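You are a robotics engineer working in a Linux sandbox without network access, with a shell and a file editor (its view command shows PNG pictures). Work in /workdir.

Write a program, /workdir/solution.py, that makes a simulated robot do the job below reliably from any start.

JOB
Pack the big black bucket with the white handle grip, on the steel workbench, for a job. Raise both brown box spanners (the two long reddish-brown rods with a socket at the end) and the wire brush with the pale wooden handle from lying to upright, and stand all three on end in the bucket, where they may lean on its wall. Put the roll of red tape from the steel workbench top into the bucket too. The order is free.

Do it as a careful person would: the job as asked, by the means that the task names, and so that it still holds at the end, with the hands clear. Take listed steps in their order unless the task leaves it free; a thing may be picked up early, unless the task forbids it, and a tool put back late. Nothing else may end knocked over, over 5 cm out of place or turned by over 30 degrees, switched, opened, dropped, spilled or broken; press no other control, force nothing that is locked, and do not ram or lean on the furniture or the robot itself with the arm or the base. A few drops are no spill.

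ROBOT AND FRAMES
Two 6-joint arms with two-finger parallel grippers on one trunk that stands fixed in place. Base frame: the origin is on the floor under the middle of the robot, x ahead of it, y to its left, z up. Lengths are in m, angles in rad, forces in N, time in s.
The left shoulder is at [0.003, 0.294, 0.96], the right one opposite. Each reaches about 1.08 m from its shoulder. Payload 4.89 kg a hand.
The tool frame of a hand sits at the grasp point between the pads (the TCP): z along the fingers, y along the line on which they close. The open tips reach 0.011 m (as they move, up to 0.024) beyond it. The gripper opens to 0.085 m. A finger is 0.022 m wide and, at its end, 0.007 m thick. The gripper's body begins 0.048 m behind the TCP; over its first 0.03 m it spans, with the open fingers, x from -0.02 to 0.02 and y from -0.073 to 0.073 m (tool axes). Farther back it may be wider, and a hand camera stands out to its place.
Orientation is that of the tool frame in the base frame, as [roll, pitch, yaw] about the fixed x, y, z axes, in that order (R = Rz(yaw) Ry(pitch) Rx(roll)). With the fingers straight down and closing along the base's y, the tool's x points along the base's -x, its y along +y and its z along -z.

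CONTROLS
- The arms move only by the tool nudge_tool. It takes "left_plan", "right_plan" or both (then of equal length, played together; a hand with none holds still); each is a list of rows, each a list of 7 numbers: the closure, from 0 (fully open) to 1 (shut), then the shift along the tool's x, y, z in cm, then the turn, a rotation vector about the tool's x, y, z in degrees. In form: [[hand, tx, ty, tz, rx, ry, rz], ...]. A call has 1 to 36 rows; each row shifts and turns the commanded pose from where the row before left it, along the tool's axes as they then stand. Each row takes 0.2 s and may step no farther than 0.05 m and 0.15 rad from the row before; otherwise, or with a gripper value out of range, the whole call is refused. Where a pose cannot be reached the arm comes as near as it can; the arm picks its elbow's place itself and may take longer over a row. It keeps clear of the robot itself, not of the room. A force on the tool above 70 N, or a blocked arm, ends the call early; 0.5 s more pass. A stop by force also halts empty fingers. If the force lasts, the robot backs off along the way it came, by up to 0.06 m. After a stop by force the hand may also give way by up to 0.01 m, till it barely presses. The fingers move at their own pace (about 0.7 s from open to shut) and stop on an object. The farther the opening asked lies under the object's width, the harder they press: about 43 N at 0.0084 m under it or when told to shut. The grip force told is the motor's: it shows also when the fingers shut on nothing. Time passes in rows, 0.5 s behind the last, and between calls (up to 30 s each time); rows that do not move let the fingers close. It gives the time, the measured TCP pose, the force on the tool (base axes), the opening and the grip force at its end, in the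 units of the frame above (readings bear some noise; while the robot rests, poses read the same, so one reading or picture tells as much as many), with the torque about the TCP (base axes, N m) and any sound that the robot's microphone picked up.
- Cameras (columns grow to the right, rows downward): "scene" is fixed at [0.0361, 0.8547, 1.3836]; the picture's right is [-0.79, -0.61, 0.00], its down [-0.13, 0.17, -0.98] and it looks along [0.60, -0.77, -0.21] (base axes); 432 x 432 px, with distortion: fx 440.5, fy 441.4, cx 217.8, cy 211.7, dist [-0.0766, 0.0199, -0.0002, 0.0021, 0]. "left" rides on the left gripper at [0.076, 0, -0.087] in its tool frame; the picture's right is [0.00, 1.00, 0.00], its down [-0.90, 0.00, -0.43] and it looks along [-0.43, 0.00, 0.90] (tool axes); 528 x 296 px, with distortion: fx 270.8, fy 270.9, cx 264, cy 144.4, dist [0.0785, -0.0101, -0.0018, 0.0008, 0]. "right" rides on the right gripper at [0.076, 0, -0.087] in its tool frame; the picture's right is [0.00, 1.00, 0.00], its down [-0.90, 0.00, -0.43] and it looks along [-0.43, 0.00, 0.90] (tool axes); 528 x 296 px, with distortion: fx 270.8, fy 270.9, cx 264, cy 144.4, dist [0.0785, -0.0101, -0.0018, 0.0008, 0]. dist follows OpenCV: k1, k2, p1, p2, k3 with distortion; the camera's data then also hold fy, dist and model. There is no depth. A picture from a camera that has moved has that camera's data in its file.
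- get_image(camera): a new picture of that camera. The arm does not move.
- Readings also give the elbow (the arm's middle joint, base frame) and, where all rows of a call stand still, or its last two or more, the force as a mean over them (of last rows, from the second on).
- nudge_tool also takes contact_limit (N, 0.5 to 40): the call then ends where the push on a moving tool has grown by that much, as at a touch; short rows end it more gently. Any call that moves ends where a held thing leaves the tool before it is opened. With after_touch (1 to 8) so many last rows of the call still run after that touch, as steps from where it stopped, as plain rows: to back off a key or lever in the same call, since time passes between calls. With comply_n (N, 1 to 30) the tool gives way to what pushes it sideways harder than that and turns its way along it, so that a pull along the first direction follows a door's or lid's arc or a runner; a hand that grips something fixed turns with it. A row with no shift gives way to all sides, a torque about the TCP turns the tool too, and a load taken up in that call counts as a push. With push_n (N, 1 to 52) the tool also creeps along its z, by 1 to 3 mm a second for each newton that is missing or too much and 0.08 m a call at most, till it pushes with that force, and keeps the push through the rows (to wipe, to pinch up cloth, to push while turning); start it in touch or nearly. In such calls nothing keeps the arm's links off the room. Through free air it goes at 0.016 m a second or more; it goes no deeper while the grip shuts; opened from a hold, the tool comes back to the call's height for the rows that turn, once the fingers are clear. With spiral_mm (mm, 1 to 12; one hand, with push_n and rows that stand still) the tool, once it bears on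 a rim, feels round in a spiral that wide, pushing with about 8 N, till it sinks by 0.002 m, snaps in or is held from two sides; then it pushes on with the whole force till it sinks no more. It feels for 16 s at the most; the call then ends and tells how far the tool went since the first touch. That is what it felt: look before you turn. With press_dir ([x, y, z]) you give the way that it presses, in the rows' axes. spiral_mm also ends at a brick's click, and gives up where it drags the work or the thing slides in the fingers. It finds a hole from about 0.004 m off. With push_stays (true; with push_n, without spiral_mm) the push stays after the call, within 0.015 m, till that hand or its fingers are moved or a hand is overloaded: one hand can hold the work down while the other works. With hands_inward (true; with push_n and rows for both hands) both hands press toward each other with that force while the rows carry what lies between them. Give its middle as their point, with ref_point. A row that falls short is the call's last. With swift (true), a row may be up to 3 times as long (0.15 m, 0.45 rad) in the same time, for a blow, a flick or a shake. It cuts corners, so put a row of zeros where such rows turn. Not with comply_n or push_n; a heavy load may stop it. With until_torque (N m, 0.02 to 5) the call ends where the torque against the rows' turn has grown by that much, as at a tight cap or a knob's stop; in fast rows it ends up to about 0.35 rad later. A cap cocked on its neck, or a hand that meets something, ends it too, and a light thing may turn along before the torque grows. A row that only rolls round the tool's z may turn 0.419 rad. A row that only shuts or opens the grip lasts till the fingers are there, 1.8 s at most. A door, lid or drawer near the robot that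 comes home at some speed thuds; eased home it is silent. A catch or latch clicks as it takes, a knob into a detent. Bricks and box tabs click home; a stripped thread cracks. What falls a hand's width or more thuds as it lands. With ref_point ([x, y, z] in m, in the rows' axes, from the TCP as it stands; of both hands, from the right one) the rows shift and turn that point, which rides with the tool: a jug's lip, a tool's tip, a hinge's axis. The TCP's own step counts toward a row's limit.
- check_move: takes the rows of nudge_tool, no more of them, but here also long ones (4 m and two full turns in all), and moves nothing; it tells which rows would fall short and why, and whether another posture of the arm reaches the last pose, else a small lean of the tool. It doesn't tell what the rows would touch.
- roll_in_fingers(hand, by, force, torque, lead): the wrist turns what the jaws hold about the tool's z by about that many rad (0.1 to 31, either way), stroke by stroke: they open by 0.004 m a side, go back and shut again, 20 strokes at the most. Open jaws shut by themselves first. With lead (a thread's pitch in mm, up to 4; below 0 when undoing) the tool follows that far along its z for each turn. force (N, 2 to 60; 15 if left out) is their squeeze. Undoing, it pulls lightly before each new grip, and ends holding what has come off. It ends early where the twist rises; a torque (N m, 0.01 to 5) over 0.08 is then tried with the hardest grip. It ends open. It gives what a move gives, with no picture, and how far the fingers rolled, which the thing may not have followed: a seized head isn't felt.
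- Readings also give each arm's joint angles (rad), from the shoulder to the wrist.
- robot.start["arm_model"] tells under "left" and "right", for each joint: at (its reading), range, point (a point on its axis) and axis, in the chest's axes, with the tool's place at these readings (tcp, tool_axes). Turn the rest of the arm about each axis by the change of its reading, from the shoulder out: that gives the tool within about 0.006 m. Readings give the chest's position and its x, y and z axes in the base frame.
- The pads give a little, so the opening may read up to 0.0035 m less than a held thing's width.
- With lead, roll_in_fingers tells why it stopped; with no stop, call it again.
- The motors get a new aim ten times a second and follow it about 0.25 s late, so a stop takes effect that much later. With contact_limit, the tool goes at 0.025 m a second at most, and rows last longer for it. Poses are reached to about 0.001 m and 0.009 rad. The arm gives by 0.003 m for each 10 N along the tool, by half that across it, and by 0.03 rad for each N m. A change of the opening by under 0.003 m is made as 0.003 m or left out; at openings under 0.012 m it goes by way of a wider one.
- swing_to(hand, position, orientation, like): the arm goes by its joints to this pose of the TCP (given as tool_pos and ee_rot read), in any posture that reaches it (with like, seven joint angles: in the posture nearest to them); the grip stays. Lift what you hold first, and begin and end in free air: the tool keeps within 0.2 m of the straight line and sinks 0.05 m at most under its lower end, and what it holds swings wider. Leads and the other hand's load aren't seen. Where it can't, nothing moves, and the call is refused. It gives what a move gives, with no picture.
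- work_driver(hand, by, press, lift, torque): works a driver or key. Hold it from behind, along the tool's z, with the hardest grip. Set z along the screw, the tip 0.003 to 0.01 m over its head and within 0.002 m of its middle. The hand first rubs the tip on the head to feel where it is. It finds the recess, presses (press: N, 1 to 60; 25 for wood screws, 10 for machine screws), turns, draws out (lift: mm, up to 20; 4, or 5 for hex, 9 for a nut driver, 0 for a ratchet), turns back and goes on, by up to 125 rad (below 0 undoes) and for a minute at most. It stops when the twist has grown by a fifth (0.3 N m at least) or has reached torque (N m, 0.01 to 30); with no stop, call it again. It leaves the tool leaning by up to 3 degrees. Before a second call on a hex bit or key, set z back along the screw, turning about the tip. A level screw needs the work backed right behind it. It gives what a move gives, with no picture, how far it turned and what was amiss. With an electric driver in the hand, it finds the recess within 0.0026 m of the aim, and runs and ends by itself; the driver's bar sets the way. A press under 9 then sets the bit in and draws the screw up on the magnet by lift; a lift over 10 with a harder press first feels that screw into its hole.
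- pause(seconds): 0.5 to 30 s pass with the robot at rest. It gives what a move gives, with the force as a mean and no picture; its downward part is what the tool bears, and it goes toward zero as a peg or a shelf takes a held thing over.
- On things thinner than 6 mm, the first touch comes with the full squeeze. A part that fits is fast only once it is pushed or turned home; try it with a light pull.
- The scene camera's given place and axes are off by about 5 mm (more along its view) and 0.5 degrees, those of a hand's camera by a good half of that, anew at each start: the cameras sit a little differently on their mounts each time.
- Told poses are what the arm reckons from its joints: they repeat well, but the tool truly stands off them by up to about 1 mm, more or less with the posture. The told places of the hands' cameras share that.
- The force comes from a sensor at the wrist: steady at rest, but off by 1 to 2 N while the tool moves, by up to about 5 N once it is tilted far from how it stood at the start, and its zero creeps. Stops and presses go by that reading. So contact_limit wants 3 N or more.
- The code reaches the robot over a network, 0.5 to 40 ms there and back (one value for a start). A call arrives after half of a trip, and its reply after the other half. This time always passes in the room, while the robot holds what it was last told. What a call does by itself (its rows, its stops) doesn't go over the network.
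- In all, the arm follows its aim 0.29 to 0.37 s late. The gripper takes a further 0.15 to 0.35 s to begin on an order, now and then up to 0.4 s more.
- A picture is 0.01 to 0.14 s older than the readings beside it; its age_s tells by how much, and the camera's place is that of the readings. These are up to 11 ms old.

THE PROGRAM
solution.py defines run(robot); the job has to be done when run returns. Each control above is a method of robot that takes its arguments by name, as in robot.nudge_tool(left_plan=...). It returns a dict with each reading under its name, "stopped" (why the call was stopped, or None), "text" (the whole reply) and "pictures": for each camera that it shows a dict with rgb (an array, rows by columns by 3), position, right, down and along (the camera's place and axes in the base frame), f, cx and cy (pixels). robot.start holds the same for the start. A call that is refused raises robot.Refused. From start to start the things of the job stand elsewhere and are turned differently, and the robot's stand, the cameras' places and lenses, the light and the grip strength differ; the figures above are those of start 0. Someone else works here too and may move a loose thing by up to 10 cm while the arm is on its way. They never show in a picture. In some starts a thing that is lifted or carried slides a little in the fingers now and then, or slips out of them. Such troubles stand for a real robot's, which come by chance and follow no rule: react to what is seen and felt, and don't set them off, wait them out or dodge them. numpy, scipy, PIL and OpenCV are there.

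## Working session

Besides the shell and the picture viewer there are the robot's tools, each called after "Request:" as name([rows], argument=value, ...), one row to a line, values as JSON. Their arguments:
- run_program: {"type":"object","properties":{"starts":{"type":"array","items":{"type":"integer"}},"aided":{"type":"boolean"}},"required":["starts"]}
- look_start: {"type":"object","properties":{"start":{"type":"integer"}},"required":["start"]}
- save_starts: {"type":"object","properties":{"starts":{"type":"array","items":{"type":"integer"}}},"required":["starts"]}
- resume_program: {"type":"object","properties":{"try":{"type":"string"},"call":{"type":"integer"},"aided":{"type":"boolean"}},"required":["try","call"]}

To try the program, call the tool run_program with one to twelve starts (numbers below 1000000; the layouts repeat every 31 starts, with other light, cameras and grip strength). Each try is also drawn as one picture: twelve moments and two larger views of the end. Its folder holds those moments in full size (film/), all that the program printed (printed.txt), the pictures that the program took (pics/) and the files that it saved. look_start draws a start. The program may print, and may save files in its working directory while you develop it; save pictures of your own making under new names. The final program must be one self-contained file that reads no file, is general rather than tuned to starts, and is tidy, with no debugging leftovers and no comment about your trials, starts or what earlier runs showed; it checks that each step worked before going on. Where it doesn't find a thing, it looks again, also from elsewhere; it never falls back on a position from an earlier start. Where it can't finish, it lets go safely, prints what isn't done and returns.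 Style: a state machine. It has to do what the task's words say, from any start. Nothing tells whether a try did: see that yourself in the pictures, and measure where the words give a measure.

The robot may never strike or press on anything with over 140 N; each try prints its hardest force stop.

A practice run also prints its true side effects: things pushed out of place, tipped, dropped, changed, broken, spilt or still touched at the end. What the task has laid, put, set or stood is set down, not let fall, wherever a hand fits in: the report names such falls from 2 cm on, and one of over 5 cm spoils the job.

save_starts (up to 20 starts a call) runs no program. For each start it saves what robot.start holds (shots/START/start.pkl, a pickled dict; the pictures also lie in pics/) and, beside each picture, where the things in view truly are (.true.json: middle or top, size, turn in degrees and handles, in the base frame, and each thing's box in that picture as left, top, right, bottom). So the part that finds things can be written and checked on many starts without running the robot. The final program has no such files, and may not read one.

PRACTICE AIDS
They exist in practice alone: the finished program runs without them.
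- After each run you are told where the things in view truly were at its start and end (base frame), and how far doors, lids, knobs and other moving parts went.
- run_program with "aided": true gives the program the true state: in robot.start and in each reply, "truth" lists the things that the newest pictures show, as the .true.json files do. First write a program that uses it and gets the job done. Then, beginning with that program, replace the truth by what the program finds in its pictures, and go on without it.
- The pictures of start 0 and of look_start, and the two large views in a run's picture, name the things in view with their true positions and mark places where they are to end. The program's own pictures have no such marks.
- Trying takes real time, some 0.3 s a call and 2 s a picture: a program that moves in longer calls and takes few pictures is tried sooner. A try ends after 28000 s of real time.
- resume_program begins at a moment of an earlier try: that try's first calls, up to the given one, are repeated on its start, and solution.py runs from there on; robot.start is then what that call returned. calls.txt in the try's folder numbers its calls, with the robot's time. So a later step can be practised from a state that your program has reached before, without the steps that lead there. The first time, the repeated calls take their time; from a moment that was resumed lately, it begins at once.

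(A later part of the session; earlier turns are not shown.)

Request:
run_program(starts=[101,102,103,104,105,106,107,108,109,110,111,113], aided=true)

```text
start 101: the program ran to its end; ended at 493 s after 188 calls; force stops 0; side effects: none; picture: runs/017_start101/film.png
truly, at the start (base frame, m): box spanner middle [0.814, -0.474, 0.865], turned -106.0 degrees; bucket middle [0.76, 0.31, 0.982], turned -90.0 degrees; box spanner middle [0.86, -0.135, 0.865], turned -90.0 degrees; wire brush middle [0.71, -0.189, 0.87], turned 97.0 degrees; insulating tape middle [0.718, 0.035, 0.859], turned 90.0 degrees; bucket handle middle [0.627, 0.31, 1.088], turned to 93.0 degrees (shut 93.0, open -93.0)
truly, at the end (base frame, m): box spanner middle [0.807, 0.238, 1.007], turned 122.0 degrees; bucket middle [0.761, 0.311, 0.982], turned -89.0 degrees; box spanner middle [0.762, 0.397, 1.006], turned -90.0 degrees; wire brush middle [0.849, 0.332, 0.984], turned -165.0 degrees; insulating tape middle [0.738, 0.293, 0.863], turned 11.0 degrees; bucket handle middle [0.628, 0.309, 1.088], turned to 93.0 degrees (shut 93.0, open -93.0)
truly, parts that move: bucket handle turns from 93 (shut) to -93 (open) degrees: 93 at the start, 93 to 93 on the way, 93 at the end; bench vice jaw slides from 0 (shut) to 80 (open) mm: 60 at the start, 60 to 60 on the way, 60 at the end; ball valve lever turns from 0 (shut) to 90 (open) degrees: 0 at the start, 0 to 0 on the way, 0 at the end; left workbench drawer slides from 0 (shut) to 360 (open) mm: 0 at the start, 0 to 0 on the way, 0 at the end; right workbench drawer slides from 0 (shut) to 360 (open) mm: 0 at the start, 0 to 0 on the way, 0 at the end; carton flap turns from -90 (shut) to 172 (open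) degrees: 115.6 at the start, 20 to 115.6 on the way, 115.6 at the end; bench vice screw turns from 0 (shut) to 4800 (open) degrees: 3600 at the start, 3600 to 3600 on the way, 3600 at the end; carton flap turns from -90 (shut) to 172 (open) degrees: 115.6 at the start, 115.6 to 115.6 on the way, 115.6 at the end
packed 4 setbacks 0

start 102: the program ran to its end; ended at 503 s after 203 calls; force stops 0; side effects: none; picture: runs/017_start102/film.png
truly, at the start (base frame, m): box spanner middle [0.674, -0.379, 0.865], turned -119.0 degrees; bucket middle [0.66, 0.41, 0.982], turned -90.0 degrees; box spanner middle [0.755, -0.029, 0.865], turned -90.0 degrees; wire brush middle [0.599, 0.001, 0.87], turned 86.0 degrees; insulating tape middle [0.763, 0.192, 0.859], turned 63.0 degrees; bucket handle middle [0.527, 0.41, 1.088], turned to 93.0 degrees (shut 93.0, open -93.0)
truly, at the end (base frame, m): box spanner middle [0.702, 0.335, 1.007], turned 119.0 degrees; bucket middle [0.66, 0.411, 0.982], turned -90.0 degrees; box spanner middle [0.659, 0.504, 1.008], turned 91.0 degrees; wire brush middle [0.746, 0.429, 0.983], turned -165.0 degrees; insulating tape middle [0.626, 0.387, 0.863], turned -66.0 degrees; bucket handle middle [0.527, 0.41, 1.088], turned to 93.0 degrees (shut 93.0, open -93.0); bench vice jaw middle [0.614, -0.63, 0.953], slid to 0.06 (shut 0.0, open 0.08); bench vice screw middle [0.474, -0.63, 0.874], turned to 3600.0 degrees (shut 0.0, open 4800.0)
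truly, parts that move: bucket handle turns from 93 (shut) to -93 (open) degrees: 93 at the start, 93 to 93 on the way, 93 at the end; bench vice jaw slides from 0 (shut) to 80 (open) mm: 60 at the start, 60 to 60 on the way, 60 at the end; bench vice screw turns from 0 (shut) to 4800 (open) degrees: 3600 at the start, 3600 to 3600 on the way, 3600 at the end; ball valve lever turns from 0 (shut) to 90 (open) degrees: 0 at the start, 0 to 0 on the way, 0 at the end; carton flap turns from -90 (shut) to 172 (open) degrees: 115.6 at the start, 20 to 115.6 on the way, 115.6 at the end; carton flap turns from -90 (shut) to 172 (open) degrees: 115.6 at the start, 115.6 to 115.6 on the way, 115.6 at the end; carton flap turns from -90 (shut) to 172 (open) degrees: 125.5 at the start, 125.5 to 125.5 on the way, 125.5 at the end
packed 4 setbacks 1

start 103: the program ran to its end; ended at 496 s after 194 calls; force stops 0; side effects: none; picture: runs/017_start103/film.png
truly, at the start (base frame, m): box spanner middle [0.726, -0.417, 0.865], turned -122.0 degrees; bucket middle [0.71, 0.41, 0.982], turned -90.0 degrees; box spanner middle [0.81, -0.035, 0.865], turned -90.0 degrees; wire brush middle [0.69, -0.034, 0.87], turned -102.0 degrees; insulating tape middle [0.676, 0.221, 0.859], turned 74.0 degrees; bucket handle middle [0.577, 0.41, 1.088], turned to 93.0 degrees (shut 93.0, open -93.0)
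truly, at the end (base frame, m): box spanner middle [0.752, 0.336, 1.006], turned 121.0 degrees; bucket middle [0.71, 0.411, 0.982], turned -90.0 degrees; box spanner middle [0.708, 0.495, 1.006], turned -88.0 degrees; wire brush middle [0.794, 0.433, 0.983], turned -165.0 degrees; insulating tape middle [0.671, 0.395, 0.863], turned 52.0 degrees; bucket handle middle [0.577, 0.41, 1.088], turned to 93.0 degrees (shut 93.0, open -93.0)
truly, parts that move: bucket handle turns from 93 (shut) to -93 (open) degrees: 93 at the start, 93 to 93 on the way, 93 at the end; bench vice jaw slides from 0 (shut) to 80 (open) mm: 60 at the start, 60 to 60 on the way, 60 at the end; ball valve lever turns from 0 (shut) to 90 (open) degrees: 0 at the start, 0 to 0 on the way, 0 at the end; carton flap turns from -90 (shut) to 172 (open) degrees: 115.6 at the start, 20 to 115.6 on the way, 20 at the end; bench vice screw turns from 0 (shut) to 4800 (open) degrees: 3600 at the start, 3600 to 3600 on the way, 3600 at the end; carton flap turns from -90 (shut) to 172 (open) degrees: 115.6 at the start, 115.6 to 115.6 on the way, 115.6 at the end; carton flap turns from -90 (shut) to 172 (open) degrees: 125.5 at the start, 125.5 to 125.5 on the way, 125.5 at the end
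packed 4 setbacks 1

start 104: the program ran to its end; ended at 433 s after 173 calls; force stops 0; side effects: none; picture: runs/017_start104/film.png
truly, at the start (base frame, m): box spanner middle [0.71, -0.397, 0.865], turned -119.0 degrees; bucket middle [0.71, 0.41, 0.982], turned -90.0 degrees; box spanner middle [0.81, -0.035, 0.865], turned -90.0 degrees; wire brush middle [0.665, -0.094, 0.87], turned 96.0 degrees; insulating tape middle [0.635, 0.108, 0.859], turned 168.0 degrees; bucket handle middle [0.577, 0.41, 1.088], turned to 93.0 degrees (shut 93.0, open -93.0)
truly, at the end (base frame, m): box spanner middle [0.753, 0.336, 1.007], turned 121.0 degrees; bucket middle [0.709, 0.412, 0.982], turned -90.0 degrees; box spanner middle [0.711, 0.497, 1.006], turned -91.0 degrees; wire brush middle [0.797, 0.433, 0.983], turned -165.0 degrees; insulating tape middle [0.677, 0.388, 0.863], turned 143.0 degrees; bucket handle middle [0.577, 0.411, 1.088], turned to 93.0 degrees (shut 93.0, open -93.0)
truly, parts that move: bucket handle turns from 93 (shut) to -93 (open) degrees: 93 at the start, 93 to 93 on the way, 93 at the end; bench vice jaw slides from 0 (shut) to 80 (open) mm: 60 at the start, 60 to 60 on the way, 60 at the end; ball valve lever turns from 0 (shut) to 90 (open) degrees: 0 at the start, 0 to 0 on the way, 0 at the end; left workbench drawer slides from 0 (shut) to 360 (open) mm: 0 at the start, 0 to 0 on the way, 0 at the end; carton flap turns from -90 (shut) to 172 (open) degrees: 115.6 at the start, 20 to 115.6 on the way, 20 at the end; bench vice screw turns from 0 (shut) to 4800 (open) degrees: 3600 at the start, 3600 to 3600 on the way, 3600 at the end; carton flap turns from -90 (shut) to 172 (open) degrees: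 115.6 at the start, 115.6 to 115.6 on the way, 115.6 at the end; carton flap turns from -90 (shut) to 172 (open) degrees: 125.5 at the start, 125.5 to 125.5 on the way, 125.5 at the end
packed 4 setbacks 0

start 105: the program ran to its end; ended at 530 s after 213 calls; force stops 0; side effects: none; picture: runs/017_start105/film.png
truly, at the start (base frame, m): box spanner middle [0.86, -0.465, 0.865], turned -90.0 degrees; bucket middle [0.76, 0.31, 0.982], turned -90.0 degrees; box spanner middle [0.86, -0.135, 0.865], turned -90.0 degrees; wire brush middle [0.704, -0.247, 0.87], turned 71.0 degrees; insulating tape middle [0.692, -0.043, 0.859], turned -174.0 degrees; bucket handle middle [0.627, 0.31, 1.088], turned to 93.0 degrees (shut 93.0, open -93.0)
truly, at the end (base frame, m): box spanner middle [0.804, 0.233, 1.007], turned -60.0 degrees; bucket middle [0.759, 0.31, 0.982], turned -91.0 degrees; box spanner middle [0.76, 0.398, 1.007], turned 92.0 degrees; wire brush middle [0.84, 0.331, 0.986], turned -165.0 degrees; insulating tape middle [0.729, 0.298, 0.863], turned 120.0 degrees; bucket handle middle [0.626, 0.312, 1.088], turned to 93.0 degrees (shut 93.0, open -93.0)
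truly, parts that move: bucket handle turns from 93 (shut) to -93 (open) degrees: 93 at the start, 93 to 93 on the way, 93 at the end; bench vice jaw slides from 0 (shut) to 80 (open) mm: 60 at the start, 60 to 60 on the way, 60 at the end; ball valve lever turns from 0 (shut) to 90 (open) degrees: 0 at the start, 0 to 0 on the way, 0 at the end; left workbench drawer slides from 0 (shut) to 360 (open) mm: 0 at the start, 0 to 0 on the way, 0 at the end; carton flap turns from -90 (shut) to 172 (open) degrees: 115.6 at the start, 20 to 115.6 on the way, 115.6 at the end; bench vice screw turns from 0 (shut) to 4800 (open) degrees: 3600 at the start, 3600 to 3600 on the way, 3600 at the end; carton flap turns from -90 (shut) to 172 (open) degrees: 115.6 at the start, 115.6 to 115.6 on the way, 115.6 at the end; carton flap turns from -90 (shut) to 172 (open) degrees: 125.5 at the start, 125.5 to 125.5 on the way, 125.5 at the end
packed 4 setbacks 2

start 106: the program ran to its end; ended at 484 s after 187 calls; force stops 0; side effects: none; picture: runs/017_start106/film.png
truly, at the start (base frame, m): box spanner middle [0.76, -0.465, 0.865], turned -90.0 degrees; bucket middle [0.66, 0.31, 0.982], turned -90.0 degrees; box spanner middle [0.72, -0.107, 0.865], turned -82.0 degrees; wire brush middle [0.606, -0.111, 0.87], turned -97.0 degrees; insulating tape middle [0.604, 0.114, 0.859], turned -148.0 degrees; bucket handle middle [0.527, 0.31, 1.088], turned to 93.0 degrees (shut 93.0, open -93.0)
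truly, at the end (base frame, m): box spanner middle [0.658, 0.396, 1.006], turned -90.0 degrees; bucket middle [0.659, 0.311, 0.982], turned -90.0 degrees; box spanner middle [0.697, 0.241, 1.005], turned -59.0 degrees; wire brush middle [0.745, 0.331, 0.983], turned -165.0 degrees; insulating tape middle [0.62, 0.303, 0.863], turned -139.0 degrees; bucket handle middle [0.527, 0.311, 1.088], turned to 93.0 degrees (shut 93.0, open -93.0)
truly, parts that move: bucket handle turns from 93 (shut) to -93 (open) degrees: 93 at the start, 93 to 93 on the way, 93 at the end; bench vice jaw slides from 0 (shut) to 80 (open) mm: 60 at the start, 60 to 60 on the way, 60 at the end; ball valve lever turns from 0 (shut) to 90 (open) degrees: 0 at the start, 0 to 0 on the way, 0 at the end; carton flap turns from -90 (shut) to 172 (open) degrees: 115.6 at the start, 20 to 115.6 on the way, 20 at the end; carton flap turns from -90 (shut) to 172 (open) degrees: 115.6 at the start, 115.6 to 115.6 on the way, 115.6 at the end; carton flap turns from -90 (shut) to 172 (open) degrees: 125.5 at the start, 125.5 to 125.5 on the way, 125.5 at the end; bench vice screw turns from 0 (shut) to 4800 (open) degrees: 3600 at the start, 3600 to 3600 on the way, 3600 at the end
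packed 4 setbacks 0

start 107: the program ran to its end; ended at 484 s after 187 calls; force stops 0; side effects: none; picture: runs/017_start107/film.png
truly, at the start (base frame, m): box spanner middle [0.761, -0.506, 0.865], turned -118.0 degrees; bucket middle [0.71, 0.36, 0.982], turned -90.0 degrees; box spanner middle [0.81, -0.085, 0.865], turned -90.0 degrees; wire brush middle [0.691, -0.125, 0.87], turned -109.0 degrees; insulating tape middle [0.809, 0.161, 0.859], turned -150.0 degrees; bucket handle middle [0.577, 0.36, 1.088], turned to 93.0 degrees (shut 93.0, open -93.0)
truly, at the end (base frame, m): box spanner middle [0.755, 0.288, 1.006], turned 120.0 degrees; bucket middle [0.71, 0.36, 0.982], turned -90.0 degrees; box spanner middle [0.709, 0.449, 1.007], turned -90.0 degrees; wire brush middle [0.794, 0.386, 0.983], turned -165.0 degrees; insulating tape middle [0.68, 0.345, 0.863], turned -163.0 degrees; bucket handle middle [0.577, 0.361, 1.088], turned to 93.0 degrees (shut 93.0, open -93.0)
truly, parts that move: bucket handle turns from 93 (shut) to -93 (open) degrees: 93 at the start, 93 to 93 on the way, 93 at the end; bench vice jaw slides from 0 (shut) to 80 (open) mm: 60 at the start, 60 to 60 on the way, 60 at the end; ball valve lever turns from 0 (shut) to 90 (open) degrees: 0 at the start, 0 to 0 on the way, 0 at the end; carton flap turns from -90 (shut) to 172 (open) degrees: 115.6 at the start, 20 to 115.6 on the way, 20 at the end; bench vice screw turns from 0 (shut) to 4800 (open) degrees: 3600 at the start, 3600 to 3600 on the way, 3600 at the end; carton flap turns from -90 (shut) to 172 (open) degrees: 115.6 at the start, 115.6 to 115.6 on the way, 115.6 at the end; carton flap turns from -90 (shut) to 172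 (open) degrees: 125.5 at the start, 125.5 to 125.5 on the way, 125.5 at the end
packed 4 setbacks 0

start 108: the program ran to its end; ended at 507 s after 202 calls; force stops 0; side effects: none; picture: runs/017_start108/film.png
truly, at the start (base frame, m): box spanner middle [0.772, -0.511, 0.865], turned -119.0 degrees; bucket middle [0.71, 0.36, 0.982], turned -90.0 degrees; box spanner middle [0.81, -0.085, 0.865], turned -90.0 degrees; wire brush middle [0.688, -0.12, 0.87], turned -99.0 degrees; insulating tape middle [0.677, 0.084, 0.859], turned -161.0 degrees; bucket handle middle [0.577, 0.36, 1.088], turned to 93.0 degrees (shut 93.0, open -93.0)
truly, at the end (base frame, m): box spanner middle [0.752, 0.286, 1.007], turned 121.0 degrees; bucket middle [0.71, 0.361, 0.982], turned -89.0 degrees; box spanner middle [0.714, 0.448, 1.006], turned -90.0 degrees; wire brush middle [0.796, 0.383, 0.983], turned -165.0 degrees; insulating tape middle [0.674, 0.348, 0.863], turned 154.0 degrees; bucket handle middle [0.578, 0.36, 1.088], turned to 93.0 degrees (shut 93.0, open -93.0)
truly, parts that move: bucket handle turns from 93 (shut) to -93 (open) degrees: 93 at the start, 93 to 93 on the way, 93 at the end; bench vice jaw slides from 0 (shut) to 80 (open) mm: 60 at the start, 60 to 60 on the way, 60 at the end; ball valve lever turns from 0 (shut) to 90 (open) degrees: 0 at the start, 0 to 0 on the way, 0 at the end; carton flap turns from -90 (shut) to 172 (open) degrees: 115.6 at the start, 20 to 115.6 on the way, 20 at the end; bench vice screw turns from 0 (shut) to 4800 (open) degrees: 3600 at the start, 3600 to 3600 on the way, 3600 at the end; carton flap turns from -90 (shut) to 172 (open) degrees: 115.6 at the start, 115.6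 to 115.6 on the way, 115.6 at the end; carton flap turns from -90 (shut) to 172 (open) degrees: 125.5 at the start, 125.5 to 125.5 on the way, 125.5 at the end
packed 4 setbacks 1

start 109: the program ran to its end; ended at 630 s after 260 calls; force stops 0; side effects: none; picture: runs/017_start109/film.png
truly, at the start (base frame, m): box spanner middle [0.756, -0.401, 0.865], turned -89.0 degrees; bucket middle [0.71, 0.36, 0.982], turned -90.0 degrees; box spanner middle [0.765, -0.029, 0.865], turned -84.0 degrees; wire brush middle [0.684, -0.083, 0.87], turned 99.0 degrees; insulating tape middle [0.692, 0.104, 0.859], turned 0.0 degrees; bucket handle middle [0.577, 0.36, 1.088], turned to 93.0 degrees (shut 93.0, open -93.0)
truly, at the end (base frame, m): box spanner middle [0.757, 0.287, 1.007], turned 127.0 degrees; bucket middle [0.709, 0.36, 0.982], turned -90.0 degrees; box spanner middle [0.71, 0.446, 1.006], turned -90.0 degrees; wire brush middle [0.801, 0.387, 0.985], turned -164.0 degrees; insulating tape middle [0.672, 0.346, 0.863], turned -31.0 degrees; bucket handle middle [0.577, 0.361, 1.088], turned to 93.0 degrees (shut 93.0, open -93.0)
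truly, parts that move: bucket handle turns from 93 (shut) to -93 (open) degrees: 93 at the start, 93 to 93 on the way, 93 at the end; bench vice jaw slides from 0 (shut) to 80 (open) mm: 60 at the start, 60 to 60 on the way, 60 at the end; ball valve lever turns from 0 (shut) to 90 (open) degrees: 0 at the start, 0 to 0 on the way, 0 at the end; carton flap turns from -90 (shut) to 172 (open) degrees: 115.6 at the start, 20 to 115.6 on the way, 20 at the end; bench vice screw turns from 0 (shut) to 4800 (open) degrees: 3600 at the start, 3600 to 3600 on the way, 3600 at the end; carton flap turns from -90 (shut) to 172 (open) degrees: 115.6 at the start, 115.6 to 115.6 on the way, 115.6 at the end; carton flap turns from -90 (shut) to 172 (open) degrees: 125.5 at the start, 125.5 to 125.5 on the way, 125.5 at the end
packed 4 setbacks 3

start 110: the program ran to its end; ended at 673 s after 283 calls; force stops 0; side effects: none; picture: runs/017_start110/film.png
truly, at the start (base frame, m): box spanner middle [0.81, -0.415, 0.865], turned -90.0 degrees; bucket middle [0.71, 0.36, 0.982], turned -90.0 degrees; box spanner middle [0.81, -0.085, 0.865], turned -90.0 degrees; wire brush middle [0.682, -0.139, 0.87], turned 53.0 degrees; insulating tape middle [0.755, 0.166, 0.859], turned -141.0 degrees; bucket handle middle [0.577, 0.36, 1.088], turned to 93.0 degrees (shut 93.0, open -93.0)
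truly, at the end (base frame, m): box spanner middle [0.756, 0.287, 1.007], turned 121.0 degrees; bucket middle [0.71, 0.36, 0.982], turned -90.0 degrees; box spanner middle [0.713, 0.448, 1.007], turned -91.0 degrees; wire brush middle [0.795, 0.383, 0.983], turned -165.0 degrees; insulating tape middle [0.704, 0.149, 0.879], turned -69.0 degrees; bucket handle middle [0.577, 0.36, 1.088], turned to 93.0 degrees (shut 93.0, open -93.0)
truly, parts that move: bucket handle turns from 93 (shut) to -93 (open) degrees: 93 at the start, 93 to 93 on the way, 93 at the end; bench vice jaw slides from 0 (shut) to 80 (open) mm: 60 at the start, 60 to 60 on the way, 60 at the end; ball valve lever turns from 0 (shut) to 90 (open) degrees: 0 at the start, 0 to 0 on the way, 0 at the end; carton flap turns from -90 (shut) to 172 (open) degrees: 125.5 at the start, 20 to 125.5 on the way, 125.5 at the end; bench vice screw turns from 0 (shut) to 4800 (open) degrees: 3600 at the start, 3600 to 3600 on the way, 3600 at the end; carton flap turns from -90 (shut) to 172 (open) degrees: 115.6 at the start, 115.6 to 115.6 on the way, 115.6 at the end; carton flap turns from -90 (shut) to 172 (open) degrees: 125.5 at the start, 125.5 to 125.5 on the way, 125.5 at the end
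packed 3 setbacks 2

start 111: the program ran to its end; ended at 569 s after 223 calls; force stops 0; side effects: none; picture: runs/017_start111/film.png
truly, at the start (base frame, m): box spanner middle [0.722, -0.454, 0.865], turned -113.0 degrees; bucket middle [0.66, 0.36, 0.982], turned -90.0 degrees; box spanner middle [0.704, -0.121, 0.865], turned -89.0 degrees; wire brush middle [0.64, -0.1, 0.87], turned 90.0 degrees; insulating tape middle [0.781, 0.018, 0.859], turned -96.0 degrees; bucket handle middle [0.527, 0.36, 1.088], turned to 93.0 degrees (shut 93.0, open -93.0)
truly, at the end (base frame, m): box spanner middle [0.725, 0.267, 1.006], turned 120.0 degrees; bucket middle [0.684, 0.342, 0.982], turned -99.0 degrees; box spanner middle [0.685, 0.428, 1.007], turned 91.0 degrees; wire brush middle [0.777, 0.365, 0.984], turned -166.0 degrees; insulating tape middle [0.645, 0.333, 0.863], turned -153.0 degrees; bucket handle middle [0.553, 0.361, 1.088], turned to 93.0 degrees (shut 93.0, open -93.0); bench vice jaw middle [0.614, -0.68, 0.953], slid to 0.06 (shut 0.0, open 0.08)
truly, parts that move: bucket handle turns from 93 (shut) to -93 (open) degrees: 93 at the start, 93 to 93 on the way, 93 at the end; bench vice jaw slides from 0 (shut) to 80 (open) mm: 60 at the start, 60 to 60 on the way, 60 at the end; ball valve lever turns from 0 (shut) to 90 (open) degrees: 0 at the start, 0 to 0 on the way, 0 at the end; carton flap turns from -90 (shut) to 172 (open) degrees: 115.6 at the start, 20 to 115.6 on the way, 115.6 at the end; carton flap turns from -90 (shut) to 172 (open) degrees: 115.6 at the start, 115.6 to 115.6 on the way, 115.6 at the end; carton flap turns from -90 (shut) to 172 (open) degrees: 125.5 at the start, 125.5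 to 125.5 on the way, 125.5 at the end; bench vice screw turns from 0 (shut) to 4800 (open) degrees: 3600 at the start, 3600 to 3600 on the way, 3600 at the end
packed 4 setbacks 1

start 113: the program ran to its end; ended at 734 s after 296 calls; force stops 0; side effects: none; picture: runs/017_start113/film.png
truly, at the start (base frame, m): box spanner middle [0.81, -0.465, 0.865], turned -90.0 degrees; bucket middle [0.71, 0.31, 0.982], turned -90.0 degrees; box spanner middle [0.81, -0.135, 0.865], turned -90.0 degrees; wire brush middle [0.673, -0.233, 0.87], turned 125.0 degrees; insulating tape middle [0.718, -0.057, 0.859], turned -107.0 degrees; bucket handle middle [0.577, 0.31, 1.088], turned to 93.0 degrees (shut 93.0, open -93.0)
truly, at the end (base frame, m): box spanner middle [0.752, 0.234, 1.007], turned -60.0 degrees; bucket middle [0.71, 0.31, 0.982], turned -91.0 degrees; box spanner middle [0.712, 0.402, 1.008], turned 87.0 degrees; wire brush middle [0.772, 0.323, 0.986], turned -165.0 degrees; insulating tape middle [0.683, 0.292, 0.863], turned 142.0 degrees; bucket handle middle [0.577, 0.312, 1.088], turned to 93.0 degrees (shut 93.0, open -93.0)
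truly, parts that move: bucket handle turns from 93 (shut) to -93 (open) degrees: 93 at the start, 93 to 93 on the way, 93 at the end; bench vice jaw slides from 0 (shut) to 80 (open) mm: 60 at the start, 60 to 60 on the way, 60 at the end; ball valve lever turns from 0 (shut) to 90 (open) degrees: 0 at the start, 0 to 0 on the way, 0 at the end; carton flap turns from -90 (shut) to 172 (open) degrees: 125.5 at the start, 20 to 125.5 on the way, 115.6 at the end; bench vice screw turns from 0 (shut) to 4800 (open) degrees: 3600 at the start, 3600 to 3600 on the way, 3600 at the end; carton flap turns from -90 (shut) to 172 (open) degrees: 115.6 at the start, 115.6 to 115.6 on the way, 115.6 at the end; carton flap turns from -90 (shut) to 172 (open) degrees: 125.5 at the start, 125.5 to 125.5 on the way, 125.5 at the end
packed 4 setbacks 3
```

```bash
cd /workdir; cat runs/017_start110/log.txt | head -150; python3 dev/t27.py 017
```

```text
[0 0s] == locate_bucket
      T 2 spanner [0.81, -0.415, 0.865] yaw -90.0 tilt 0 [0.849, 0.881]
      T 2 bucket [0.71, 0.36, 0.982] yaw -90.0 tilt 0 [0.85, 1.115]
      T 2 spanner [0.81, -0.085, 0.865] yaw -90.0 tilt 0 [0.849, 0.881]
      T 2 brush [0.682, -0.139, 0.87] yaw 53.0 tilt 0 [0.85, 0.89]
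      T 2 tape [0.755, 0.166, 0.859] yaw -141.0 tilt 0 [0.85, 0.869]
[2 2s] find_bucket [0.7098 0.3576] 0.55
[2 2s] == inspect
[6 12s] find_bucket [0.7097 0.3613] 0.65
[9 23s] find_bucket [0.7137 0.3594] 0.58
[9 23s] == survey
[16 34s] find ['tape (0.755 0.166) 0 s0.67']
[16 34s] find ['spanner (0.811 -0.413) 90 s0.70', 'spanner (0.810 -0.081) 89 s0.62']
[16 34s] find ['brush (0.681 -0.141) 54 s0.85']
[16 34s] == choose
[16 34s] plan right tape (0.755 0.166) 0 s0.67 [  0.755   0.166   0.875 270.    -28.   ] place 0.0 open 0.08 room 0.042 fingers 0.063 -> tape (0.710 -0.010) 0 s0.67
[16 34s] == approach
[19 42s] find_again over tape (0.756 0.171) 0 s0.69 [1. 6.]
[19 42s] find ['tape (0.756 0.171) 0 s0.69']
[19 42s] == grip
      T 21 tape [0.815, 0.215, 0.859] yaw -142.0 tilt 0 [0.85, 0.869]
[21 49s] find_again close None None
Setback: the tape at (0.76, 0.17) is no longer there
[21 49s] == recover
[23 52s] == survey
[29 60s] find ['tape (0.813 0.214) 0 s0.70']
[29 60s] find ['spanner (0.811 -0.420) 90 s0.70', 'spanner (0.808 -0.084) 91 s0.63']
[29 60s] find ['brush (0.681 -0.141) 54 s0.83']
[29 60s] == choose
[29 60s] plan right tape (0.813 0.214) 0 s0.70 [  0.813   0.214   0.875 255.    -28.   ] place 0.0 open 0.08 room 0.023 fingers 0.012 -> tape (0.710 -0.010) 0 s0.70
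[29 60s] == approach
[32 67s] find_again over tape (0.817 0.220) 0 s0.69 [4. 6.]
[32 67s] find ['tape (0.817 0.220) 0 s0.69']
[32 67s] == grip
[34 74s] find_again close tape (0.817 0.221) 0 s0.69 [-0.  1.]
[36 80s] open_to width 0.0590 at [  0.817   0.22    0.875 254.877 -28.132]
[36 80s] == relay
   .. touch 40 stopped in row 10 (right hand): the force on the tool change [0.7092, -0.009, 0.8781] [-0.2, 0.2, -0.5]
      T 43 tape [0.707, -0.018, 0.859] yaw -149.0 tilt 0 [0.85, 0.869]
[43 95s] find_again over tape (0.710 -0.013) 0 s0.49 [ 0. -4.]
[43 95s] == approach
[47 104s] find_again over tape (0.710 -0.015) 0 s0.80 [-0. -2.]
[47 104s] find ['tape (0.710 -0.015) 0 s0.80']
[47 104s] == grip
[49 111s] find_again close tape (0.710 -0.015) 0 s0.64 [0. 0.]
[51 116s] open_to width 0.0619 at [  0.71   -0.015   0.875 284.648 -13.579]
[51 116s] == carry
[52 118s] way_in [  0.69    0.339   0.891 153.     20.5  ] room 0.005
   !! call 53 stopped in row 13 (left hand): the held thing left the tool; [0.6844, 0.2136, 1.2508] [0.0, -0.3, -0.3]
   ~~ call 53 ['heard: thud']
Setback: stopped in row 13 (left hand): the held thing left the tool; the commanded pose is now the measured one
[53 122s] == recover
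[55 125s] == inspect
      T 58 tape [0.704, 0.149, 0.879] yaw -69.0 tilt 90 [0.85, 0.908]
[58 132s] find_bucket [0.7095 0.3615] 0.65
[61 142s] find_bucket [0.7128 0.3603] 0.60
[61 142s] tape [0.051, -0.03, 0.871] 0.04
[61 142s] == survey
[68 154s] find []
[68 154s] find ['spanner (0.811 -0.413) 90 s0.70', 'spanner (0.808 -0.083) 91 s0.62']
[68 154s] find ['brush (0.681 -0.142) 51 s0.85']
[68 154s] == search
[79 173s] find []
[79 173s] find ['spanner (0.811 -0.419) 90 s0.72', 'spanner (0.812 -0.082) 90 s0.61']
[79 173s] find ['brush (0.681 -0.141) 51 s0.83']
[79 173s] find []
[79 173s] find ['spanner (0.811 -0.413) 90 s0.71', 'spanner (0.812 -0.082) 89 s0.61']
[79 173s] find ['brush (0.681 -0.142) 51 s0.84']
[79 173s] == choose
[79 173s] plan right spanner (0.811 -0.413) 90 s0.71 [ 0.811 -0.413  0.879 90.2   20.   ] place 0.0 open 0.044 room 0.268 fingers 0.033 -> spanner (0.725 -0.339) 90 s0.71
[79 173s] == approach
[83 192s] find_again over spanner (0.810 -0.417) 90 s0.86 [-1. -4.]
[83 192s] find ['spanner (0.809 -0.419) 90 s0.86']
[83 192s] == grip
[85 198s] find_again close spanner (0.810 -0.417) 91 s0.86 [0. 0.]
[87 204s] open_to width 0.0184 at [ 0.81  -0.416  0.879 90.57  19.996]
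[87 204s] == relay
      T 90 spanner [0.725, -0.338, 0.95] yaw -90.0 tilt 1 [0.934, 0.966]
[90 206s] sit_in_hand 0 fit 0.86 [-1.  0.  4.]
   .. touch 92 stopped in row 10 (right hand): the force on the tool change [0.7247, -0.3386, 0.8797] [-0.1, 0.1, -2.2]
      T 95 spanner [0.724, -0.337, 0.865] yaw -90.0 tilt 0 [0.849, 0.881]
[95 216s] find_again over spanner (0.724 -0.339) 90 s0.79 [-1.  0.]
[95 216s] == approach
[99 227s] find_again over spanner (0.727 -0.340) 90 s0.85 [ 3. -1.]
[99 227s] find ['spanner (0.727 -0.344) 90 s0.85']
[99 227s] == grip
[101 235s] find_again close spanner (0.726 -0.340) 90 s0.95 [-1.  0.]
[103 239s] open_to width 0.0184 at [  0.726  -0.315   0.879 270.159  39.992]
[103 239s] == carry
      T 105 spanner [0.699, -0.308, 1.054] yaw -91.0 tilt 1 [1.037, 1.071]
[105 242s] sit_in_hand 4 fit 0.77 [-1.  0.  0.]
[105 242s] way_in [  0.747   0.299   1.036 120.    -36.   ] room 0.021
[106 249s] == insert
      T 107 spanner [0.684, 0.351, 1.341] yaw 116.0 tilt 87 [1.186, 1.497]
[107 249s] sit_in_hand -0 fit 0.83 [-6.  0.  9.]
[107 249s] way_in [  0.747   0.299   1.036 120.    -36.   ] room 0.021
      T 109 spanner [0.727, 0.329, 1.144] yaw 123.0 tilt 83 [0.988, 1.299]
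[109 258s] sit_in_hand -4 fit 0.81 [-1.  0.  4.]
   .. touch 110 stopped in row 17 (left hand): the force on the tool changed [0.7473, 0.2987, 1.033] [0.4, -0.5, -1.6]
[110 265s] == release
[112 269s] == inspect
      T 115 spanner [0.755, 0.287, 1.007] yaw 120.0 tilt 74 [0.854, 1.16]
[115 275s] find_bucket [0.7104 0.3613] 0.67
[118 286s] find_bucket [0.713  0.3601] 0.61
[118 286s] rod spanner [[0.052, -0.076, 0.86], [0.066, -0.115, 1.161]] 0.92
[118 286s] == survey
[125 297s] find []
[125 297s] find ['spanner (0.808 -0.084) 91 s0.66']
[125 297s] find ['brush (0.681 -0.140) 51 s0.85']
[125 297s] == search
[136 316s] find []
[136 316s] find ['spanner (0.811 -0.087) 89 s0.63']
[136 316s] find ['brush (0.681 -0.141) 51 s0.83']
[136 316s] find []
[136 316s] find ['spanner (0.809 -0.085) 90 s0.63']
[136 316s] find ['brush (0.681 -0.141) 51 s0.83']
[136 316s] == choose
[136 316s] plan right spanner (0.809 -0.085) 90 s0.63 [  0.809  -0.085   0.879 270.     20.   ] place 0.0 open 0.044 room 0.083 fingers 0.018 -> spanner (0.755 -0.309) 90 s0.63
[136 316s] == approach
[140 334s] find_again over spanner (0.811 -0.083) 90 s0.86 [2. 3.]
[140 334s] find ['spanner (0.811 -0.083) 90 s0.88']
[140 334s] == grip
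[142 340s] find_again close spanner (0.810 -0.083) 90 s0.85 [-1.  0.]
[144 346s] open_to width 0.0184 at [  0.81   -0.083   0.879 269.487  20.225]
[144 346s] == relay
      T 147 spanner [0.756, -0.312, 0.951] yaw -90.0 tilt 1 [0.933, 0.968]
[147 349s] sit_in_hand 2 fit 0.86 [-1.  0.  4.]
   .. touch 149 stopped in row 10 (right hand): the force on the tool change [0.7545, -0.3089, 0.8786] [-0.3, 0.4, -1.0]
      T 152 spanner [0.755, -0.311, 0.865] yaw -90.0 tilt 0 [0.849, 0.881]
[152 359s] find_again over spanner (0.756 -0.304) 91 s0.75 [1. 5.]
[152 359s] == approach
[156 370s] find_again over spanner (0.758 -0.315) 90 s0.89 [  2. -10.]
[156 370s] find ['spanner (0.758 -0.315) 90 s0.89']
[156 370s] == grip
[158 378s] find_again close spanner (0.757 -0.315) 90 s0.93 [-1.  0.]
[160 382s] open_to width 0.0184 at [  0.757  -0.29    0.879 270.203  39.992]
[160 382s] == carry
      T 162 spanner [0.729, -0.283, 1.053] yaw -90.0 tilt 2 [1.037, 1.069]
[162 385s] sit_in_hand 4 fit 0.76 [-3.  0.  2.]
[162 385s] way_in [  0.712   0.433   1.036 270.    -36.   ] room 0.021
[163 390s] == insert
      T 164 spanner [0.687, 0.369, 1.345] yaw -127.0 tilt 86 [1.189, 1.501]
[164 390s] sit_in_hand -2 fit 0.93 [-6.  0. 11.]
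[164 390s] way_in [  0.712   0.433   1.036 270.    -36.   ] room 0.021
      T 166 spanner [0.712, 0.396, 1.144] yaw -90.0 tilt 82 [0.988, 1.299]
[166 399s] sit_in_hand -0 fit 0.80 [-2.  0.  3.]
   .. touch 167 stopped in row 17 (left hand): the force on the tool changed [0.7118, 0.4323, 1.0333] [-1.1, -0.1, -1.9]
[167 406s] == release
[169 410s] == inspect
      T 173 spanner [0.713, 0.448, 1.007] yaw -91.0 tilt 74 [0.853, 1.16]
start101 (a t74) (a t73) (b t69) | [] []
start102 (a t74) (a t76) (b t67) | ['grip:the tape is not in the fingers'] []
start103 (a t73) (a t73) (b t67) | ['relay:the spanner is not where it was laid'] []
start104 (a t74) (a t73) (b t68) | [] []
start105 (a t74) (a t73) (b t87) | ['carry:slip', 'grip:the spanner at (0.86, -0.14) is no longer'] []
start106 (a t70) (a t73) (b t68) | [] []
start107 (a t73) (a t74) (b t68) | [] []
start108 (a t74) (a t73) (b t68) | ['grip:the tape at (0.75, -0.10) is no longer th'] []
start109 (a t74) (a t95) (b t71) | ['relay:slip', 'grip:the spanner at (0.70, -0.37) is no longer', 'carry:slip'] []
start110 (a t74) (a t74) (b t68) | ['grip:the tape at (0.76, 0.17) is no longer the', 'carry:slip'] ['Not done, not seen in the bucket: tape']
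start111 B91:recover:32 (a t73) (a t73) (b t71) | ['insert:the spanner does not come down on the buc'] []
start113 (a t73) (a t75) (b t87) | ['carry:slip', 'carry:slip', 'carry:slip'] []
```

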